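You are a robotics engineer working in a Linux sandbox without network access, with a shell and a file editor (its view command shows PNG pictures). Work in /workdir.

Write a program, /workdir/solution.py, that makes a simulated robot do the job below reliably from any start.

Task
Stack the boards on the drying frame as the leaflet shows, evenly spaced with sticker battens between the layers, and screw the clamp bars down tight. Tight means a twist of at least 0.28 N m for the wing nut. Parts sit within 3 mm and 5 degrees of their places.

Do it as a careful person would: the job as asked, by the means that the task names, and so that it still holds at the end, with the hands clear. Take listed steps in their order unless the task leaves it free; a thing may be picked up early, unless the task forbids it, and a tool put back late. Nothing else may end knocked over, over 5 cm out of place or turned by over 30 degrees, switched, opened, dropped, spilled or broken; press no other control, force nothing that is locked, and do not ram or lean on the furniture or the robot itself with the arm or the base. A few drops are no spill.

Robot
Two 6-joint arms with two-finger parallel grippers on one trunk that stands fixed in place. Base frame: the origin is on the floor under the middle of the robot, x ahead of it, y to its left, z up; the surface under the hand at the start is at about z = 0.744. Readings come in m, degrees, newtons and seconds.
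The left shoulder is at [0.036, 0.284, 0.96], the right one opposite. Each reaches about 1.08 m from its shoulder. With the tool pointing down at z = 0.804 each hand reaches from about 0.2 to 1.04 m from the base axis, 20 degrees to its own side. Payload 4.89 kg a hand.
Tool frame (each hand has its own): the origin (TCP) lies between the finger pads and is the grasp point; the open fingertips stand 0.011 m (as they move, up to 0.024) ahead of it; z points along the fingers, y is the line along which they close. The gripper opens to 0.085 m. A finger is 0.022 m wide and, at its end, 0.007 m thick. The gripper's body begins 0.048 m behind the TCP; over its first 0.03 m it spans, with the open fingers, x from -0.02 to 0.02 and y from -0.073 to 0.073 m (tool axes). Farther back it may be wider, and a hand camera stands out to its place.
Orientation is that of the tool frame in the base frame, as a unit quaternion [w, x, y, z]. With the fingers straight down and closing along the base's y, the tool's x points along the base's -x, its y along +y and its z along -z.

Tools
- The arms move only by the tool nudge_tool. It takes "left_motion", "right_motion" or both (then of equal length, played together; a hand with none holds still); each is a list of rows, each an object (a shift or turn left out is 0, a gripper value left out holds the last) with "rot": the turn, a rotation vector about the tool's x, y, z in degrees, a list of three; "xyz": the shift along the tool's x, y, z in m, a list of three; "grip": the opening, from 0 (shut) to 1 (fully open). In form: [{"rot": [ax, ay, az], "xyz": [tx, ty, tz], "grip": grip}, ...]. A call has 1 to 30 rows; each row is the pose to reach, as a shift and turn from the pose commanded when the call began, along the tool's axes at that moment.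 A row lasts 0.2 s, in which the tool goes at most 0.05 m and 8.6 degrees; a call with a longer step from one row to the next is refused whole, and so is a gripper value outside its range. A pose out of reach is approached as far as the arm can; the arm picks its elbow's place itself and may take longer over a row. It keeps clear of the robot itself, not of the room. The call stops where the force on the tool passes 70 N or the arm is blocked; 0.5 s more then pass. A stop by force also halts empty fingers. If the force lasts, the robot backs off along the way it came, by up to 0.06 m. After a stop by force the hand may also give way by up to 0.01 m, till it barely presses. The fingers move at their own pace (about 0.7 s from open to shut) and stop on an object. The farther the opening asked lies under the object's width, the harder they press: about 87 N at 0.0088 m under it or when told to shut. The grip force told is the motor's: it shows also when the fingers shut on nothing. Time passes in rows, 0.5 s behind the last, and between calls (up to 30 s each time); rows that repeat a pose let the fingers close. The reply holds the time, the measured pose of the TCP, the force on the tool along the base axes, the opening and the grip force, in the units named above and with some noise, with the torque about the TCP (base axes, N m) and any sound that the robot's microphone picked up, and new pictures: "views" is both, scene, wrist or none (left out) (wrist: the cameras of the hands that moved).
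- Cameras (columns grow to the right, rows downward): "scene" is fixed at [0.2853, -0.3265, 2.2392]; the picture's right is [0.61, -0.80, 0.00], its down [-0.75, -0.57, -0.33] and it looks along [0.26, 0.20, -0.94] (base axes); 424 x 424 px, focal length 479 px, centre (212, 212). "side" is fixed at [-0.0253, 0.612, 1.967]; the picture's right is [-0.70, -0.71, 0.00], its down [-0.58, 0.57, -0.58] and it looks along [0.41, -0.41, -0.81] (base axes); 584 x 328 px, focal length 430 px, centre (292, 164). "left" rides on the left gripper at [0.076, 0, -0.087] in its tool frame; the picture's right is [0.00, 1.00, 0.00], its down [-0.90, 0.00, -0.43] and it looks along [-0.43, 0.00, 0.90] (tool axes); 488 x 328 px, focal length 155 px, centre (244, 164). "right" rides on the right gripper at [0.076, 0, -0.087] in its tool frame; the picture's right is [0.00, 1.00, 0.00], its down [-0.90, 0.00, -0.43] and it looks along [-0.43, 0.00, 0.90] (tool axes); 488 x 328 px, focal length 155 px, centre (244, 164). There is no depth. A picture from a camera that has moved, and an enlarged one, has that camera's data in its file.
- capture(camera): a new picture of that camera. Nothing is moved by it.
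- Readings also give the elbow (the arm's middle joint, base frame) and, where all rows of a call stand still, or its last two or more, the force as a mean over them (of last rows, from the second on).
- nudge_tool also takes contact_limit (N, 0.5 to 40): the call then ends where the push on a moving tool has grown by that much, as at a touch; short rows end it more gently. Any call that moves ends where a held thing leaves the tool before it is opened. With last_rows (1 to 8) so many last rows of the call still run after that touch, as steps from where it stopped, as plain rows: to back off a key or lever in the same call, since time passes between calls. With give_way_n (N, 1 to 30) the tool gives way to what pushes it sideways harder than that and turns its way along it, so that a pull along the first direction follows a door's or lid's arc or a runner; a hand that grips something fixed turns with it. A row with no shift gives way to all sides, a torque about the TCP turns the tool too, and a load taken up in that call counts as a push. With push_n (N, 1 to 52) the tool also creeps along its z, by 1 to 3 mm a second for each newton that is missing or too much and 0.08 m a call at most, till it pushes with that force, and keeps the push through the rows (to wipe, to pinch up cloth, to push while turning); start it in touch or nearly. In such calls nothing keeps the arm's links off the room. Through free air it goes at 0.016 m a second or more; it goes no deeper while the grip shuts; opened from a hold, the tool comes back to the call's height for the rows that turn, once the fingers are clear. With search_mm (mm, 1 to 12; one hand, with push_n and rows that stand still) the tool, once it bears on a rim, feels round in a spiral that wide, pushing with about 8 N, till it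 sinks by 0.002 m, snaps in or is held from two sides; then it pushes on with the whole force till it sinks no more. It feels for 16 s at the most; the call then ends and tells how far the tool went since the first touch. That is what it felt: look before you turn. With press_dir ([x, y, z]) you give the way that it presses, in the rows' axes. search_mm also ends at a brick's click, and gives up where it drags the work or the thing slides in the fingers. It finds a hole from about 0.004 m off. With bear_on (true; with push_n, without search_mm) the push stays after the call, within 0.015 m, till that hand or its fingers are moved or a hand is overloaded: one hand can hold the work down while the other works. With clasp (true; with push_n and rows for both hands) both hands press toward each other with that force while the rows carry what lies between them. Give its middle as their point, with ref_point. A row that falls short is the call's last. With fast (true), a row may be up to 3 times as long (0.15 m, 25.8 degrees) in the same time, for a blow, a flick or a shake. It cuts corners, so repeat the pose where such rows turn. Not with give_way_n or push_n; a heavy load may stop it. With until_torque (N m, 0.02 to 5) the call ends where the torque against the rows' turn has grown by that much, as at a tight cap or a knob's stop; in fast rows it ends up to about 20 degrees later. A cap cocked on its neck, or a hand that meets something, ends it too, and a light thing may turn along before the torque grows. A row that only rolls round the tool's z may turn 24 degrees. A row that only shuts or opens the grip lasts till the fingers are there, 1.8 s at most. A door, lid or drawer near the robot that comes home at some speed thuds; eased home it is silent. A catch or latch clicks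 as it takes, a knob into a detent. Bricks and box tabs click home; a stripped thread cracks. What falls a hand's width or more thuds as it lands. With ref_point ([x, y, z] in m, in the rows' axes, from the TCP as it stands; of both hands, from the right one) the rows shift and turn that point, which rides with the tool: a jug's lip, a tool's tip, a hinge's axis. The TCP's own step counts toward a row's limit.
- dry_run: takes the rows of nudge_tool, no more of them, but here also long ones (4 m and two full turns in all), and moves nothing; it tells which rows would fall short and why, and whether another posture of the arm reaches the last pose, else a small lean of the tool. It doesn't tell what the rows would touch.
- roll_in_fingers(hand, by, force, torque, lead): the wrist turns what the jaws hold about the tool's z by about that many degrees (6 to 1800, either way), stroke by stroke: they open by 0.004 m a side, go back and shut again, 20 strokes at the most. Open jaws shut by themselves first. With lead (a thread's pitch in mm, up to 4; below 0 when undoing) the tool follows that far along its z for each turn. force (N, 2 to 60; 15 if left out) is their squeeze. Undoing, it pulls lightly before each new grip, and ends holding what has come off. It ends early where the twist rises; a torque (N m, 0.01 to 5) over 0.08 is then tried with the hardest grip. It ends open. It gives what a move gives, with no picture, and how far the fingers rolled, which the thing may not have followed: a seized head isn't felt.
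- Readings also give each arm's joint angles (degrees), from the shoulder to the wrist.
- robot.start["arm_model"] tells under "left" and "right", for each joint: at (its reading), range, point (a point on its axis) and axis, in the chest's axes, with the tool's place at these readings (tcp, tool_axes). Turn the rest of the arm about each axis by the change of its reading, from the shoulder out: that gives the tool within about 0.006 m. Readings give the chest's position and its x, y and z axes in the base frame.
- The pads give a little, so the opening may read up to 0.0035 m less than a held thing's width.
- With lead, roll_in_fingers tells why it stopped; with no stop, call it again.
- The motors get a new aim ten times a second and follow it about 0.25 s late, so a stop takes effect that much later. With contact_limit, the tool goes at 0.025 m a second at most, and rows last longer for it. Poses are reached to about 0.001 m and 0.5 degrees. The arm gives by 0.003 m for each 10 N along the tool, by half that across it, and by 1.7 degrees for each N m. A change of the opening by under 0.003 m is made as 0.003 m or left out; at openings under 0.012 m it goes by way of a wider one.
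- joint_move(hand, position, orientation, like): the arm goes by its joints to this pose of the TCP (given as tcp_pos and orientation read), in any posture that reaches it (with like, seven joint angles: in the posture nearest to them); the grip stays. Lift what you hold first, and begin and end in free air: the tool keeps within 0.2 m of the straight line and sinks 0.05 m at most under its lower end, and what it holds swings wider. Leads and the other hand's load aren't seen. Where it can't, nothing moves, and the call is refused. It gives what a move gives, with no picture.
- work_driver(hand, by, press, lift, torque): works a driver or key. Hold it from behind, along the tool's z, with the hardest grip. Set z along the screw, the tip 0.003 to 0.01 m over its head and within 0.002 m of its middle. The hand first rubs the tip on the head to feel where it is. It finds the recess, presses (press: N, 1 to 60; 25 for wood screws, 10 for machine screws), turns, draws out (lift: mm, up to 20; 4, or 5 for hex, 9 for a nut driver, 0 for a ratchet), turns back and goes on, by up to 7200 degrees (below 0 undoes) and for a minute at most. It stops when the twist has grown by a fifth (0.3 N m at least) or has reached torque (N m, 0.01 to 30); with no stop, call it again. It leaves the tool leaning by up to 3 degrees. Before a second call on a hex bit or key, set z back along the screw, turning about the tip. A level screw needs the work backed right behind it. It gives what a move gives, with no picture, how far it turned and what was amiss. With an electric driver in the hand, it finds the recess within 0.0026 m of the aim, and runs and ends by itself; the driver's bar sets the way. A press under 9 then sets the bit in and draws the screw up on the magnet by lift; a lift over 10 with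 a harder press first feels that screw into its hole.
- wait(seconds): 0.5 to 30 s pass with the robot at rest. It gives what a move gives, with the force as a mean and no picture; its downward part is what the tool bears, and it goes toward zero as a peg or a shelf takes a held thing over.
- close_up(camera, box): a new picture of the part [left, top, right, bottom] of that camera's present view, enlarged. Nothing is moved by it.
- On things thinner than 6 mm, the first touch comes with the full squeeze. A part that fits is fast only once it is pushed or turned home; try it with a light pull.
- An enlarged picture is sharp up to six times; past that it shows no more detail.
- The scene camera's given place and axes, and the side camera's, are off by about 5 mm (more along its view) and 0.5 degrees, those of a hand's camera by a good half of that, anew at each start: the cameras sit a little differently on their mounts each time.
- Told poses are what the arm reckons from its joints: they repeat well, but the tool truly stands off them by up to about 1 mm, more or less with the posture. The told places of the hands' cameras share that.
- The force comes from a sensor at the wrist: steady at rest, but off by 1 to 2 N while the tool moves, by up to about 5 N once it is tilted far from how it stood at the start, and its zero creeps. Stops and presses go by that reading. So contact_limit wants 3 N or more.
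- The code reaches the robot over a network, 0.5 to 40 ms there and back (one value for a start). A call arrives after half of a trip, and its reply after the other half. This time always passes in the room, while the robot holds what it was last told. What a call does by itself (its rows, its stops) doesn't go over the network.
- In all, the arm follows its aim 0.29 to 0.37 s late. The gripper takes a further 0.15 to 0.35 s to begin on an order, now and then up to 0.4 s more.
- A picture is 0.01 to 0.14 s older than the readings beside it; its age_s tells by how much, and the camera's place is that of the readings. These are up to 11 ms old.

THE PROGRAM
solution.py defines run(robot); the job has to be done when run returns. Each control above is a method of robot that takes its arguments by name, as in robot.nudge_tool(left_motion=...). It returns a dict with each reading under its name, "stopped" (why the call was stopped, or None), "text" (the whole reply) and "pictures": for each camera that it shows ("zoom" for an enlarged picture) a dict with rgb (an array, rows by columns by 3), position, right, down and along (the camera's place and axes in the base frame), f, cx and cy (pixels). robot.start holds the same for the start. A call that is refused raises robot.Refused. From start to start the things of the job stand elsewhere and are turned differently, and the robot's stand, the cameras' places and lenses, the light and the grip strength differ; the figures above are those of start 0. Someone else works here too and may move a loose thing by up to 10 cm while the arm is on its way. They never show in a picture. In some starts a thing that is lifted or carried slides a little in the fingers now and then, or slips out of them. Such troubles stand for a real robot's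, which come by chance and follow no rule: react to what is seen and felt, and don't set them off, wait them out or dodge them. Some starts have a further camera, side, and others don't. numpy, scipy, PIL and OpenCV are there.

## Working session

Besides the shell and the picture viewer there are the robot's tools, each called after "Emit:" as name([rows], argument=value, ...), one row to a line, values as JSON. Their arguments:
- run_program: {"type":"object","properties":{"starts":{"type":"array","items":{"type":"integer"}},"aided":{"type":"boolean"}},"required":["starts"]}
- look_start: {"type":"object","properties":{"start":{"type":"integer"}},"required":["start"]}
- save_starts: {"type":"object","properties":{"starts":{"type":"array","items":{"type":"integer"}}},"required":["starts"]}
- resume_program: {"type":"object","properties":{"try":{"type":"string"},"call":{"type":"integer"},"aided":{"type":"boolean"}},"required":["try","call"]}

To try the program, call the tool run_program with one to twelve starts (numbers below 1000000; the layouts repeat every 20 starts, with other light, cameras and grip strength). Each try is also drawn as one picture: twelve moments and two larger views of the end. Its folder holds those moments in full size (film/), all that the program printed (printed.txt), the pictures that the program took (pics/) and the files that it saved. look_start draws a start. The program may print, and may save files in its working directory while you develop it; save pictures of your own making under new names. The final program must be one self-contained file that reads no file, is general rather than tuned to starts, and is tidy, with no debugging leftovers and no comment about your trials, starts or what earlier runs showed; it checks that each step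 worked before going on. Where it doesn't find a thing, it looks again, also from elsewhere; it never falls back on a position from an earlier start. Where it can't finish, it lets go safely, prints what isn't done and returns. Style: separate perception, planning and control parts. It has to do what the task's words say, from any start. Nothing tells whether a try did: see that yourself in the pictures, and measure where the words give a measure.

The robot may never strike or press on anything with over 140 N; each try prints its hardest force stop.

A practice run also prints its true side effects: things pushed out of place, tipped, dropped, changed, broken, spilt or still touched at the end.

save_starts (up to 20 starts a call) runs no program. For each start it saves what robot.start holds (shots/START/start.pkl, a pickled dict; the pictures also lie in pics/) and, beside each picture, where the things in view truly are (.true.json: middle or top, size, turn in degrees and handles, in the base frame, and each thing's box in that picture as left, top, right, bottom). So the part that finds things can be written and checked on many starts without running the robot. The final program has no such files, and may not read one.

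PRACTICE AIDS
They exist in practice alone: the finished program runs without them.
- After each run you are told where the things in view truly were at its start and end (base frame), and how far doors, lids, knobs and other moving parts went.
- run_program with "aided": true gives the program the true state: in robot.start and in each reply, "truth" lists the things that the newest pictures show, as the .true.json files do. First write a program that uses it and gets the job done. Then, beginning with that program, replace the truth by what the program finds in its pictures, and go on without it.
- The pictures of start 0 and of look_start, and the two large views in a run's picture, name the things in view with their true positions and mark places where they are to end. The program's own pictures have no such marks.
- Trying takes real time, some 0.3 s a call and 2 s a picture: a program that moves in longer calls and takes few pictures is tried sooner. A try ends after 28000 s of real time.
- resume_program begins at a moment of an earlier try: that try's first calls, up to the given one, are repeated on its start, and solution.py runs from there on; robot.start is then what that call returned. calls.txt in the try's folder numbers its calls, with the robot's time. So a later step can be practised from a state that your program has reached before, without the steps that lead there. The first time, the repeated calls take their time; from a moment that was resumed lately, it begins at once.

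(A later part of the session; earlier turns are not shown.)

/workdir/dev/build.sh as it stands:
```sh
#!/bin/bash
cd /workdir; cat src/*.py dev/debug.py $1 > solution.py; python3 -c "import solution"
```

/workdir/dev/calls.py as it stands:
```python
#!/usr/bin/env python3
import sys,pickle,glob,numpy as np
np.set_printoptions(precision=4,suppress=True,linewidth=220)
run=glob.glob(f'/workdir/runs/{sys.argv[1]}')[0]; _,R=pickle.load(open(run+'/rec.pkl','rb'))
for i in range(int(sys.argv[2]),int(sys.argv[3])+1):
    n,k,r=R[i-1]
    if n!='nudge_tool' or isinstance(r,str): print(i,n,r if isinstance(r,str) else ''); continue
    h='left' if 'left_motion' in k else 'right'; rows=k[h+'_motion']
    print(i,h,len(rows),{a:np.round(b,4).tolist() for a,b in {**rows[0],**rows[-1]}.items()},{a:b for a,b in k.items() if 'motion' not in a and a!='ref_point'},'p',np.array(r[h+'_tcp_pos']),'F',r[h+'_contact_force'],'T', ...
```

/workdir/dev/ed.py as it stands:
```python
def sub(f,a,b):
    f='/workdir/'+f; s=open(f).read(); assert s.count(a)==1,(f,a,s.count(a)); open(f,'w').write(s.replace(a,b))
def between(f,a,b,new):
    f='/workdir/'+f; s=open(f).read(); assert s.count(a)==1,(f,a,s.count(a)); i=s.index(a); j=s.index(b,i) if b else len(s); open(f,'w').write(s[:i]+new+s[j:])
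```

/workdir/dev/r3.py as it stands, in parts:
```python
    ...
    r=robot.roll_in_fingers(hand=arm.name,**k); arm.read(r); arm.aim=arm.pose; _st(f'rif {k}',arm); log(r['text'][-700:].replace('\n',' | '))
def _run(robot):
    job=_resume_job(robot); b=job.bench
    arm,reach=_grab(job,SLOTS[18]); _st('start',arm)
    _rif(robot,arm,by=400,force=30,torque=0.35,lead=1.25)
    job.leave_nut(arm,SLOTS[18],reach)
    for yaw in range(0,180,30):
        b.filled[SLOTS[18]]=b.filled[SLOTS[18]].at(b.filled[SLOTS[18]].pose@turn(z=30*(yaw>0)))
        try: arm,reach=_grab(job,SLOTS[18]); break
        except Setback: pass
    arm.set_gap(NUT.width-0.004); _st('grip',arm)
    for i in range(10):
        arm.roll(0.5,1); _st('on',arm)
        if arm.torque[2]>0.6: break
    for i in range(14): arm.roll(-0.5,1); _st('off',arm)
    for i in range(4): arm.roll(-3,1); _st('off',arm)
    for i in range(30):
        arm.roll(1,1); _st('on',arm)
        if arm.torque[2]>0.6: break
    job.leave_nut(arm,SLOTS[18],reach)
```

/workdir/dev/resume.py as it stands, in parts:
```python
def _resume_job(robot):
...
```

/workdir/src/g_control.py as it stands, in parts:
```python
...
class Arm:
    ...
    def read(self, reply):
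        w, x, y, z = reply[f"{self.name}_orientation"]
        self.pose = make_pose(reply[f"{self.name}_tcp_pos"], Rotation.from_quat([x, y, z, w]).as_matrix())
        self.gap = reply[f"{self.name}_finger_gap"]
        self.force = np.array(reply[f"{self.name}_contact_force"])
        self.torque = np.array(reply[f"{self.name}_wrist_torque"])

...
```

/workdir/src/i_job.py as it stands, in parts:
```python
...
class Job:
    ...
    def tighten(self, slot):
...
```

Emit:
resume_program(try="021_start2", call=759)

```text
start 2: the program crashed; ended at 1246 s after 0 calls; force stops 1, the hardest at 86 N; side effects: none; picture: runs/022_start2/film.png
truly, at the start (base frame, m): drying frame middle [0.667, -0.024, 0.819], turned -91.0 degrees; dark board middle [0.476, 0.349, 0.749], turned -95.0 degrees; dark board middle [0.779, 0.31, 0.749], turned -91.0 degrees; dark board middle [0.458, -0.443, 0.749], turned -93.0 degrees; sticker batten middle [0.603, -0.374, 0.747], turned 86.0 degrees; sticker batten middle [0.675, -0.35, 0.747], turned -92.0 degrees; orange board middle [0.554, 0.375, 0.749], turned 92.0 degrees; orange board middle [0.696, 0.301, 0.749], turned -95.0 degrees; orange board middle [0.931, 0.332, 0.749], turned -93.0 degrees; sticker batten middle [0.724, -0.38, 0.747], turned -89.0 degrees; sticker batten middle [0.772, -0.393, 0.747], turned -92.0 degrees; pale board middle [0.624, 0.295, 0.749], turned -90.0 degrees; pale board middle [0.843, 0.277, 0.749], turned -89.0 degrees; pale board middle [0.53, -0.409, 0.749], turned -87.0 degrees; clamp bar middle [0.824, -0.39, 0.751], turned -92.0 degrees; clamp bar middle [0.881, -0.351, 0.751], turned -91.0 degrees
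truly, at the end (base frame, m): drying frame middle [0.676, -0.024, 0.819], turned -91.0 degrees; dark board middle [0.614, -0.022, 0.795], turned -91.0 degrees; dark board middle [0.676, -0.023, 0.795], turned -91.0 degrees; dark board middle [0.739, -0.025, 0.795], turned -91.0 degrees; sticker batten middle [0.679, 0.087, 0.811], turned 179.0 degrees; sticker batten middle [0.674, -0.133, 0.811], turned 178.0 degrees; orange board middle [0.614, -0.023, 0.827], turned 89.0 degrees; orange board middle [0.677, -0.023, 0.827], turned -91.0 degrees; orange board middle [0.739, -0.025, 0.827], turned -91.0 degrees; sticker batten middle [0.673, -0.134, 0.843], turned -1.0 degrees; sticker batten middle [0.679, 0.087, 0.843], turned -1.0 degrees; pale board middle [0.675, -0.024, 0.859], turned -90.0 degrees; pale board middle [0.633, -0.017, 0.859], turned -90.0 degrees; pale board middle [0.737, -0.026, 0.858], turned -92.0 degrees; clamp bar middle [0.68, 0.087, 0.879], turned -2.0 degrees; clamp bar middle [0.675, -0.134, 0.879], turned 179.0 degrees
Traceback (most recent call last):
  File "solution.py", line 1816, in run
    try: _run(_Rec(robot))
         ~~~~^^^^^^^^^^^^^
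  File "solution.py", line 1860, in _run
    job=_resume_job(robot); b=job.bench
  File "solution.py", line 1832, in _resume_job
    job=Job(robot); b=job.bench; K={k.name:k for k in BOARDS+(BATTEN,BAR,NUT)}
  File "solution.py", line 1545, in __init__
    self.rig = Rig(robot, self.bench)
               ~~~^^^^^^^^^^^^^^^^^^^
  File "solution.py", line 1276, in __init__
    self.arms = [Arm(robot, "right"), Arm(robot, "left")]
                 ~~~^^^^^^^^^^^^^^^^
  File "solution.py", line 1142, in __init__
    self.camera = Camera(robot, name, self)
                  ~~~~~~^^^^^^^^^^^^^^^^^^^
  File "solution.py", line 1109, in __init__
    self.first = View(robot.start["pictures"][name])
                      ~~~~~~~~~~~~~~~~~~~~~~~^^^^^^
KeyError: 'right'
```

```bash
cd /workdir && cut -c1-750 runs/022_start2/out.txt
```

```text
[0 0s] Traceback (most recent call last):
  File "solution.py", line 1816, in run
    try: _run(_Rec(robot))
         ~~~~^^^^^^^^^^^^^
  File "solution.py", line 1860, in _run
    job=_resume_job(robot); b=job.bench
  File "solution.py", line 1832, in _resume_job
    job=Job(robot); b=job.bench; K={k.name:k for k in BOARDS+(BATTEN,BAR,NUT)}
  File "solution.py", line 1545, in __init__
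    self.rig = Rig(robot, self.bench)
               ~~~^^^^^^^^^^^^^^^^^^^
  File "solution.py", line 1276, in __init__
    self.arms = [Arm(robot, "right"), Arm(robot, "left")]
                 ~~~^^^^^^^^^^^^^^^^
  File "solution.py", line 1142, in __init__
    self.camera = Camera(robot, name, self)
                  ~~~~~~^^^^^^^^^^^^^^^^^^^
  File "solution.py", line 1109, in __init__
    self.first = View(robot.start["pictures"][name])
                      ~~~~~~~~~~~~~~~~~~~~~~~^^^^^^
KeyError: 'right'

[0 0s] END real 0 cpu 1
```

```bash
cd /workdir && cp tmp/state_013_486.pkl tmp/state.pkl && python3 - <<'EOF'
exec(open('dev/ed.py').read())
sub('dev/r3.py','''def _run(robot):
    job=_resume_job(robot); b=job.bench
''','''_tighten=Job.tighten
def _t(job,slot):
    Job.tighten=_tighten; _exp(job); job.tighten(slot)
Job.tighten=_t
def _exp(job):
    robot=job.robot; b=job.bench
''')
EOF
dev/build.sh "dev/r3.py"
```

```text
(no output)
```

Emit:
run_program(starts=[0,1,4,5])

```text
start 0: the program ran to its end; ended at 1266 s after 758 calls; force stops 0; side effects: none; picture: runs/023_start0/film.png
truly, at the start (base frame, m): drying frame middle [0.654, -0.04, 0.824], turned -84.0 degrees; dark board middle [0.386, 0.262, 0.753], turned -79.0 degrees; dark board middle [0.67, 0.352, 0.753], turned -80.0 degrees; dark board middle [0.496, -0.377, 0.753], turned -81.0 degrees; sticker batten middle [0.627, -0.377, 0.751], turned -86.0 degrees; sticker batten middle [0.681, -0.371, 0.751], turned -80.0 degrees; orange board middle [0.462, 0.275, 0.753], turned -79.0 degrees; orange board middle [0.608, 0.308, 0.753], turned -82.0 degrees; orange board middle [0.878, 0.271, 0.753], turned -93.0 degrees; sticker batten middle [0.731,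 -0.359, 0.751], turned -80.0 degrees; sticker batten middle [0.779, -0.335, 0.751], turned -81.0 degrees; pale board middle [0.537, 0.31, 0.753], turned -82.0 degrees; pale board middle [0.755, 0.352, 0.753], turned -78.0 degrees; pale board middle [0.56, -0.392, 0.753], turned -81.0 degrees; clamp bar middle [0.838, -0.371, 0.755], turned -82.0 degrees; clamp bar middle [0.913, -0.382, 0.755], turned -80.0 degrees
truly, at the end (base frame, m): drying frame middle [0.655, -0.04, 0.824], turned -84.0 degrees; dark board middle [0.655, -0.04, 0.799], turned -84.0 degrees; dark board middle [0.718, -0.033, 0.799], turned -84.0 degrees; dark board middle [0.593, -0.046, 0.799], turned -84.0 degrees; sticker batten middle [0.644, 0.071, 0.847], turned 6.0 degrees; sticker batten middle [0.666, -0.149, 0.847], turned -174.0 degrees; orange board middle [0.593, -0.047, 0.831], turned -84.0 degrees; orange board middle [0.656, -0.04, 0.831], turned -83.0 degrees; orange board middle [0.717, -0.033, 0.831], turned -84.0 degrees; sticker batten middle [0.644, 0.07, 0.815], turned 6.0 degrees; sticker batten middle [0.667, -0.149, 0.815], turned -174.0 degrees; pale board middle [0.593, -0.047, 0.863], turned -84.0 degrees; pale board middle [0.717, -0.034, 0.863], turned -84.0 degrees; pale board middle [0.655, -0.04, 0.863], turned -84.0 degrees; clamp bar middle [0.667, -0.149, 0.883], turned -174.0 degrees; clamp bar middle [0.643, 0.069, 0.883], turned 6.0 degrees
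Setback: the fingers did not close on the wing nut
Setback: the wing nut is no longer where it was
Setback: the fingers did not close on the wing nut
Giving up: no wing nut was found that the fingers can get at
Not done. Not in place: wing nut. Tight wing nuts: 0.

start 1: the program ran to its end; ended at 433 s after 224 calls; force stops 1, the hardest at 106 N; side effects: none; picture: runs/023_start1/film.png
truly, at the start (base frame, m): drying frame middle [0.482, 0.153, 0.821], turned -84.0 degrees; dark board middle [0.247, 0.472, 0.75], turned -88.0 degrees; dark board middle [0.538, 0.506, 0.75], turned -83.0 degrees; dark board middle [0.355, -0.261, 0.75], turned -82.0 degrees; sticker batten middle [0.481, -0.201, 0.748], turned -85.0 degrees; sticker batten middle [0.526, -0.169, 0.748], turned -81.0 degrees; orange board middle [0.329, 0.465, 0.75], turned -83.0 degrees; orange board middle [0.463, 0.489, 0.75], turned -83.0 degrees; orange board middle [0.7, 0.558, 0.75], turned -79.0 degrees; sticker batten middle [0.585, -0.181, 0.748], turned -88.0 degrees; sticker batten middle [0.643, -0.174, 0.748], turned -83.0 degrees; pale board middle [0.393, 0.507, 0.75], turned 95.0 degrees; pale board middle [0.616, 0.512, 0.75], turned -81.0 degrees; pale board middle [0.42, -0.216, 0.75], turned -85.0 degrees; clamp bar middle [0.691, -0.125, 0.752], turned 95.0 degrees; clamp bar middle [0.758, -0.135, 0.752], turned -77.0 degrees
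truly, at the end (base frame, m): drying frame middle [0.602, 0.124, 0.821], turned -55.0 degrees; dark board middle [0.723, 0.18, 0.781], turned -89.0 degrees; dark board middle [0.601, 0.125, 0.796], turned -55.0 degrees; dark board middle [0.55, 0.089, 0.796], turned -55.0 degrees; sticker batten middle [0.481, -0.201, 0.748], turned -85.0 degrees; sticker batten middle [0.527, -0.172, 0.748], turned -82.0 degrees; orange board middle [0.329, 0.465, 0.75], turned -83.0 degrees; orange board middle [0.463, 0.489, 0.75], turned -83.0 degrees; orange board middle [0.7, 0.558, 0.75], turned -79.0 degrees; sticker batten middle [0.585, -0.181, 0.748], turned -88.0 degrees; sticker batten middle [0.643, -0.174, 0.748], turned -83.0 degrees; pale board middle [0.393, 0.507, 0.75], turned 95.0 degrees; pale board middle [0.616, 0.512, 0.75], turned -81.0 degrees; pale board middle [0.42, -0.216, 0.75], turned -85.0 degrees; clamp bar middle [0.691, -0.125, 0.752], turned 95.0 degrees; clamp bar middle [0.758, -0.135, 0.752], turned -77.0 degrees
Setback: stopped in row 7 (left hand): the force on the tool passed its limit at 106 N (the readings are from after the stop); the commanded pose is now the measured one
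Giving up: no dark board was found that the fingers can get at
Not done. Not in place: dark board, sticker batten, sticker batten, orange board, orange board, orange board, sticker batten, sticker batten, pale board, pale board, pale board, clamp bar, clamp bar, wing nut, wing nut, wing nut, wing nut. Tight wing nuts: 0.

start 4: the program ran to its end; ended at 1248 s after 703 calls; force stops 0; side effects: none; picture: runs/023_start4/film.png
truly, at the start (base frame, m): drying frame middle [0.692, -0.032, 0.814], turned -105.0 degrees; dark board middle [0.53, 0.344, 0.743], turned -102.0 degrees; dark board middle [0.849, 0.293, 0.743], turned -102.0 degrees; dark board middle [0.388, -0.359, 0.743], turned -100.0 degrees; sticker batten middle [0.54, -0.325, 0.741], turned -104.0 degrees; sticker batten middle [0.589, -0.377, 0.741], turned -104.0 degrees; orange board middle [0.619, 0.339, 0.743], turned -108.0 degrees; orange board middle [0.762, 0.283, 0.743], turned -110.0 degrees; orange board middle [0.953, 0.12, 0.743], turned -104.0 degrees; sticker batten middle [0.642, -0.352, 0.741], turned -101.0 degrees; sticker batten middle [0.685, -0.368, 0.741], turned -103.0 degrees; pale board middle [0.688, 0.309, 0.743], turned -102.0 degrees; pale board middle [0.91, 0.264, 0.743], turned -102.0 degrees; pale board middle [0.485, -0.318, 0.743], turned -103.0 degrees; clamp bar middle [0.743, -0.421, 0.745], turned -110.0 degrees; clamp bar middle [0.879, -0.429, 0.745], turned -91.0 degrees
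truly, at the end (base frame, m): drying frame middle [0.692, -0.032, 0.814], turned -106.0 degrees; dark board middle [0.692, -0.032, 0.789], turned -106.0 degrees; dark board middle [0.632, -0.015, 0.789], turned -106.0 degrees; dark board middle [0.753, -0.049, 0.789], turned -106.0 degrees; sticker batten middle [0.722, 0.073, 0.805], turned -16.0 degrees; sticker batten middle [0.722, 0.073, 0.837], turned -15.0 degrees; orange board middle [0.753, -0.05, 0.821], turned -106.0 degrees; orange board middle [0.632, -0.016, 0.821], turned -106.0 degrees; orange board middle [0.693, -0.033, 0.821], turned -106.0 degrees; sticker batten middle [0.663, -0.139, 0.805], turned -16.0 degrees; sticker batten middle [0.663, -0.138, 0.837], turned -16.0 degrees; pale board middle [0.693, -0.032, 0.853], turned -105.0 degrees; pale board middle [0.752, -0.049, 0.853], turned -105.0 degrees; pale board middle [0.632, -0.016, 0.853], turned -106.0 degrees; clamp bar middle [0.664, -0.138, 0.873], turned -16.0 degrees; clamp bar middle [0.721, 0.073, 0.873], turned -16.0 degrees
Setback: the fingers did not close on the wing nut
Setback: the fingers did not close on the wing nut
Giving up: no wing nut was found that the fingers can get at
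Not done. Not in place: wing nut. Tight wing nuts: 0.

start 5: the program ran to its end; ended at 1380 s after 805 calls; force stops 0; side effects: none; picture: runs/023_start5/film.png
truly, at the start (base frame, m): drying frame middle [0.631, -0.016, 0.813], turned -79.0 degrees; dark board middle [0.329, 0.285, 0.742], turned -79.0 degrees; dark board middle [0.635, 0.324, 0.742], turned -76.0 degrees; dark board middle [0.481, -0.437, 0.742], turned -72.0 degrees; sticker batten middle [0.646, -0.413, 0.74], turned -77.0 degrees; sticker batten middle [0.69, -0.364, 0.74], turned -79.0 degrees; orange board middle [0.41, 0.278, 0.742], turned -77.0 degrees; orange board middle [0.556, 0.329, 0.742], turned -74.0 degrees; orange board middle [0.764, 0.387, 0.742], turned -82.0 degrees; sticker batten middle [0.73, -0.342, 0.74], turned -77.0 degrees; sticker batten middle [0.783, -0.33, 0.74], turned -77.0 degrees; pale board middle [0.463, 0.323, 0.742], turned -78.0 degrees; pale board middle [0.698, 0.328, 0.742], turned -78.0 degrees; pale board middle [0.573, -0.394, 0.742], turned -76.0 degrees; clamp bar middle [0.832, -0.319, 0.744], turned -79.0 degrees; clamp bar middle [0.87, -0.216, 0.744], turned 103.0 degrees
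truly, at the end (base frame, m): drying frame middle [0.631, -0.015, 0.813], turned -78.0 degrees; dark board middle [0.631, -0.015, 0.788], turned -78.0 degrees; dark board middle [0.57, -0.028, 0.788], turned -78.0 degrees; dark board middle [0.693, -0.003, 0.788], turned -79.0 degrees; sticker batten middle [0.61, 0.093, 0.836], turned 12.0 degrees; sticker batten middle [0.652, -0.122, 0.836], turned -168.0 degrees; orange board middle [0.569, -0.028, 0.82], turned -79.0 degrees; orange board middle [0.631, -0.015, 0.82], turned -78.0 degrees; orange board middle [0.692, -0.003, 0.82], turned -78.0 degrees; sticker batten middle [0.653, -0.122, 0.804], turned -168.0 degrees; sticker batten middle [0.61, 0.093, 0.804], turned 11.0 degrees; pale board middle [0.57, -0.027, 0.852], turned -78.0 degrees; pale board middle [0.631, -0.016, 0.852], turned -78.0 degrees; pale board middle [0.691, -0.003, 0.852], turned -78.0 degrees; clamp bar middle [0.61, 0.093, 0.873], turned 12.0 degrees; clamp bar middle [0.654, -0.122, 0.872], turned 11.0 degrees
Setback: the dark board is no longer where it was
Setback: a pose was out of reach
Setback: the fingers did not close on the wing nut
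Setback: the fingers did not close on the wing nut
Setback: the fingers did not close on the wing nut
Giving up: no wing nut was found that the fingers can get at
Not done. Not in place: wing nut. Tight wing nuts: 0.
```

```bash
cd /workdir; for r in runs/023_*; do echo == $r; grep "SETBACK\|GIVEUP\|DROPPED\|REFUSED\|END\|Error" $r/out.txt | cut -c1-170 | head -30; grep SLOT $r/out.txt | tail -1; done
```

```text
== runs/023_start0
[716 1170s] SETBACK the fingers did not close on the wing nut [0.4715 0.2321 0.7694]
[723 1185s] SETBACK the wing nut is no longer where it was [0.4682 0.2338 0.8106]
[733 1206s] SETBACK the fingers did not close on the wing nut [0.4625 0.2332 0.7702]
[757 1260s] GIVEUP no wing nut was found that the fingers can get at
[758 1266s] END real 1055 cpu 52
[733 1206s] SLOT 18 wing nut
== runs/023_start1
[123 236s] SETBACK stopped in row 7 (left hand): the force on the tool passed its limit at 106 N (the readings are from after the stop); the commanded pose is now the mea
[223 426s] GIVEUP no dark board was found that the fingers can get at
[224 433s] END real 352 cpu 93
[132 248s] SLOT 2 dark board
== runs/023_start4
[591 998s] SETBACK the fingers did not close on the wing nut [ 0.4951 -0.2586  0.7581]
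[601 1012s] SETBACK the fingers did not close on the wing nut [ 0.4974 -0.2584  0.7607]
[702 1241s] GIVEUP no wing nut was found that the fingers can get at
[703 1248s] END real 1029 cpu 50
[671 1164s] SLOT 18 wing nut
== runs/023_start5
[98 178s] SETBACK the dark board is no longer where it was [ 0.4954 -0.4846  0.8013]
[486 743s] SETBACK a pose was out of reach [0.4633 0.2179 0.7718]
[578 925s] SETBACK the fingers did not close on the wing nut [ 0.561  -0.3133  0.7598]
[588 947s] SETBACK the fingers did not close on the wing nut [ 0.5581 -0.3135  0.7622]
[778 1311s] SETBACK the fingers did not close on the wing nut [ 0.5474 -0.3164  0.7604]
[804 1374s] GIVEUP no wing nut was found that the fingers can get at
[805 1380s] END real 1155 cpu 57
[778 1311s] SLOT 18 wing nut
```

```bash
cd /workdir && cut -c1-170 runs/023_start1/out.txt | grep -v "~.*touch" | head -90; python3 dev/calls.py 023_start1 118 126
```

```text
[19 33s] calibrated right 0.8741325188734517 [0.482  0.1536 0.7416] 95.64049641424738 [0.0008 0.0033 0.0048] [-0.1924 -0.1773  0.1747]
[33 63s] calibrated left 0.8892371758617135 [0.4826 0.1536 0.7409] 95.67769647644677 [-0.0001 -0.0019 -0.0039] [ 0.1279 -0.0844 -0.2429]
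[38 70s] loose [('win', [0.29, 0.04]), ('win', [0.3, 0.12]), ('win', [0.32, -0.06]), ('win', [0.31, 0.24]), ('win', [0.2, 0.07]), ('ora', [0.47, 0.49]), ('ora', [0.7, 0.5
[38 70s] SLOT 0 dark board
[40 83s]   inspect dark board [0.54   0.5074 0.7409] -> [0.5389 0.5068 0.7409] 96.8 0.46 True
[41 83s]   grasp 0.02 left [ 0.05   -0.      0.0282] [ 0.  0. -1.] 0.056 room 0.0075 roll 115
[43 88s]   still there 1.0 1.0 [0.  0.1 0. ]mm [0.   0.   0.02]deg
[47 95s]   load 1.0 1.0 [-0.3 -0.1 -0.2]mm [ 0.01  0.19 -0.16]deg gap 0.0419
[50 100s]   load 0.97 1.0 [-0.2  0.1 -0.4]mm [-0.01 -0.52 -0.09]deg gap 0.0419
[51 100s]   frame 0.89 [-0.1 -0.2  0. ]mm [0.   0.   0.01]deg
[54 104s]   load 1.0 1.0 [0.1 0.3 0.7]mm [-0.03  0.34  0.12]deg gap 0.0419
[57 108s]   seat 0.0003 [ 0.5 -0.1 -1. ] [0.09 0.07 0.02] [ 0.6 -0.3 -0.3]mm [-0.12  0.08  0.23]deg
[62 114s]   frame 0.94 [-0.   0.2  0. ]mm [0.   0.   0.02]deg
[62 114s]   RESULT dark board 0.98 1.0 [ 0.5 -0.   0. ]mm [ 0.   0.  -0.4]deg
[62 114s] SLOT 1 dark board
[65 124s]   inspect dark board [ 0.3534 -0.2611  0.7409] -> [ 0.3545 -0.261   0.7409] 97.9 0.44 True
[66 124s]   grasp 0.63 right [0.05   0.     0.0282] [ 0.  0. -1.] 0.056 room 0.0038 roll 96
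[68 132s]   still there 1.0 1.0 [-0.3 -0.4  0. ]mm [ 0.    0.   -0.01]deg
[72 139s]   load 1.0 1.0 [-0.6 -0.1  0.4]mm [ 0.04  0.16 -0.25]deg gap 0.0419
[75 145s]   load 1.0 1.0 [ 0.4 -0.  -0.3]mm [ 0.02 -0.4   0.13]deg gap 0.0419
[76 145s]   frame 0.83 [0.2 0.6 0. ]mm [ 0.   0.  -0.1]deg
[79 148s]   load 1.0 1.0 [-0.1 -0.1  0.6]mm [ 0.02  0.23 -0.03]deg gap 0.0419
[82 153s]   seat 0.0008 [-0.3 -0.1  0.5] [ 0.18 -0.01 -0.01] [ 0.2 -0.3 -0.8]mm [-0.09  0.17 -0.07]deg
[87 159s]   frame 0.82 [-0.3 -0.1  0. ]mm [0.   0.   0.02]deg
[87 159s]   RESULT dark board 1.0 1.0 [0.5 0.1 0. ]mm [ 0.    0.   -0.35]deg
[87 159s]   RESULT dark board 0.79 1.0 [0.5 0.9 0. ]mm [0.   0.   0.08]deg
[87 159s] SLOT 2 dark board
[108 210s]   inspect dark board [0.2478 0.4727 0.7409] -> [0.2476 0.4726 0.7409] 92.1 0.38 True
[109 210s]     ~ left hand would fall short: row 30 (row 30: the arm would meet the robot's body; short by 0.015 m and 0.0 degrees; no clear posture reaches the last pose
[110 210s]     ~ left hand would fall short: row 30 (row 30: the arm would meet the robot's body; short by 0.015 m and 0.0 degrees; no clear posture reaches the last pose
[111 210s]   grasp 3.79 left [0.0988 0.     0.0275] [ 0.0094 -0.2586 -0.9659] 0.056 room 0.0034 roll 167
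[113 219s]   still there 1.0 1.0 [-0.4  0.   0. ]mm [0.   0.   0.06]deg
[117 226s]   load 0.99 0.99 [-1.2 -0.2  0.3]mm [0.02 0.49 0.03]deg gap 0.0419
[120 232s]   load 0.76 0.85 [7.5 0.3 5.5]mm [-1.42 -8.88  0.93]deg gap 0.0419
[121 232s]   frame 0.87 [-0.  -0.4  0. ]mm [0.   0.   0.08]deg
[123 236s]     ~ stops so far: 1, the hardest at 106 N | stopped in row 7 (left hand): the force on the tool passed its limit at 106 N (the readings are from after the st
[123 236s] SETBACK stopped in row 7 (left hand): the force on the tool passed its limit at 106 N (the readings are from after the stop); the commanded pose is now the mea
[124 236s]   put down [0.7289 0.1884 0.7409] [ 0.0108 -0.3927 -0.9196] 94
[125 238s]     ~ stops so far: 1, the hardest at 106 N
[126 241s]     ~ stops so far: 1, the hardest at 106 N
[127 241s]   load 0.47 0.47 [ 4.3 -0.5 -0.3]mm [-0.22 -1.04 -0.64]deg gap 0.0422
[128 243s]     ~ stops so far: 1, the hardest at 106 N
[130 245s]   down 0.0172 [-0.1 -0.8 -0.3]
[131 246s]     ~ stops so far: 1, the hardest at 106 N
[132 248s]     ~ stops so far: 1, the hardest at 106 N
[132 248s] SLOT 2 dark board
[133 250s]     ~ stops so far: 1, the hardest at 106 N
[134 252s]     ~ stops so far: 1, the hardest at 106 N
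[135 252s]   inspect dark board [0.7289 0.1884 0.7409] -> [0.7213 0.1789 0.7409] 90.3 0.2 False
[136 254s]     ~ stops so far: 1, the hardest at 106 N
[137 254s]   inspect dark board [0.7213 0.1789 0.7409] -> [0.7209 0.179  0.7409] 90.2 0.2 False
[138 257s]     ~ stops so far: 1, the hardest at 106 N
[139 257s]   inspect dark board [0.7209 0.179  0.7409] -> [0.7209 0.1792 0.7409] 90.2 0.2 False
[140 259s]     ~ stops so far: 1, the hardest at 106 N
[141 259s]   inspect dark board [0.7209 0.1792 0.7409] -> [0.721  0.1792 0.7409] 90.2 0.2 False
[142 267s]     ~ stops so far: 1, the hardest at 106 N
[147 279s]     ~ stops so far: 1, the hardest at 106 N
[148 279s]   inspect dark board [0.622  0.1185 0.7409] -> [0.6172 0.0944 0.7409] 124.5 0.13 False
[149 281s]     ~ stops so far: 1, the hardest at 106 N
[150 281s]   inspect dark board [0.6172 0.0944 0.7409] -> [0.5645 0.0598 0.7409] 125.1 0.2 False
[151 284s]     ~ stops so far: 1, the hardest at 106 N
[153 287s]     ~ stops so far: 1, the hardest at 106 N
[154 287s]   inspect dark board [0.5645 0.0598 0.7409] -> [0.7403 0.1859 0.7409] 98.2 0.16 False
[155 291s]     ~ stops so far: 1, the hardest at 106 N
[156 291s]   inspect dark board [0.7378 0.1789 0.7409] -> [0.7202 0.1796 0.7409] 89.9 0.2 False
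[157 293s]     ~ stops so far: 1, the hardest at 106 N
[158 293s]   inspect dark board [0.7202 0.1796 0.7409] -> [0.7212 0.1787 0.7409] 90.2 0.19 False
[159 296s]     ~ stops so far: 1, the hardest at 106 N
[160 296s]   inspect dark board [0.7212 0.1787 0.7409] -> [0.721  0.1791 0.7409] 90.2 0.2 False
[161 299s]     ~ stops so far: 1, the hardest at 106 N
[162 299s]   inspect dark board [0.721  0.1791 0.7409] -> [0.7209 0.184  0.7409] 90.2 0.2 False
[163 306s]     ~ stops so far: 1, the hardest at 106 N
[164 310s]     ~ stops so far: 1, the hardest at 106 N
[166 314s]     ~ stops so far: 1, the hardest at 106 N
[168 318s]     ~ stops so far: 1, the hardest at 106 N
[170 327s]     ~ stops so far: 1, the hardest at 106 N
[171 328s]     ~ stops so far: 1, the hardest at 106 N
[172 334s]     ~ stops so far: 1, the hardest at 106 N
[173 334s]   inspect dark board [0.6006 0.1391 0.7409] -> [0.6106 0.1177 0.7409] 124.6 0.26 False
[174 336s]     ~ stops so far: 1, the hardest at 106 N
[175 336s]   inspect dark board [0.6106 0.1177 0.7409] -> [0.6081 0.1218 0.7409] 124.6 0.14 False
[176 340s]     ~ stops so far: 1, the hardest at 106 N
[177 340s]   inspect dark board [0.6081 0.1218 0.7409] -> [0.6105 0.1179 0.7409] 124.6 0.1 False
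[178 342s]     ~ stops so far: 1, the hardest at 106 N
[179 342s]   inspect dark board [0.6105 0.1179 0.7409] -> [0.6076 0.1221 0.7409] 124.6 0.15 False
[180 345s]     ~ stops so far: 1, the hardest at 106 N
[181 345s]   inspect dark board [0.7243 0.1985 0.7409] -> [0.7213 0.1788 0.7409] 90.1 0.27 False
[182 348s]     ~ stops so far: 1, the hardest at 106 N
[183 348s]   inspect dark board [0.7213 0.1788 0.7409] -> [0.7211 0.1787 0.7409] 90.2 0.19 False
[184 351s]     ~ stops so far: 1, the hardest at 106 N
118 left 5 {'xyz': [-0.0096, -0.0, -0.0361], 'rot': [0.0, 0.0, 0.0]} {} p [0.244  0.5709 0.8098] F [0.5, -0.5, -2.3] T [0.17, 0.05, -0.02] gap 0.0419 61.3 
119 left 22 {'xyz': [-0.418, 0.2451, -0.0743], 'rot': [-0.9312, 0.7075, -3.4213]} {} p [0.5035 0.1957 0.9894] F [0.0, -0.1, -2.0] T [0.11, -0.02, 0.01] gap 0.0419 61.4 
120 close_up 
121 close_up 
122 left 4 {'xyz': [0.065, 0.0388, 0.0354], 'rot': [1.5328, -8.8093, 0.4558]} {} p [0.5366 0.2544 0.9388] F [0.0, -0.7, -1.8] T [0.18, -0.02, 0.0] gap 0.0419 60.9 
123 left 7 {'xyz': [0.046, 0.0029, 0.1096], 'rot': [-0.0379, -0.0414, 0.0178]} {} p [0.5408 0.2518 0.8781] F [-8.5, -1.0, 3.0] T [0.26, -0.28, 0.17] gap 0.0419 61.4 stopped in row 7 (left hand): 
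124 dry_run 
125 left 9 {'xyz': [-0.0164, 0.0035, -0.0418], 'rot': [0.0, 0.0, 0.0]} {} p [0.5419 0.2525 0.9216] F [-0.2, 0.2, -2.2] T [0.06, -0.05, -0.01] gap 0.0419 61.7 
126 left 12 {'xyz': [0.074, 0.1702, 0.1448], 'rot': [5.17, -1.6878, -2.3583]} {} p [0.7214 0.2812 0.7801] F [-9.1, -1.1, 19.6] T [-0.02, -0.43, -1.02] gap 0.0422 62.4 
```

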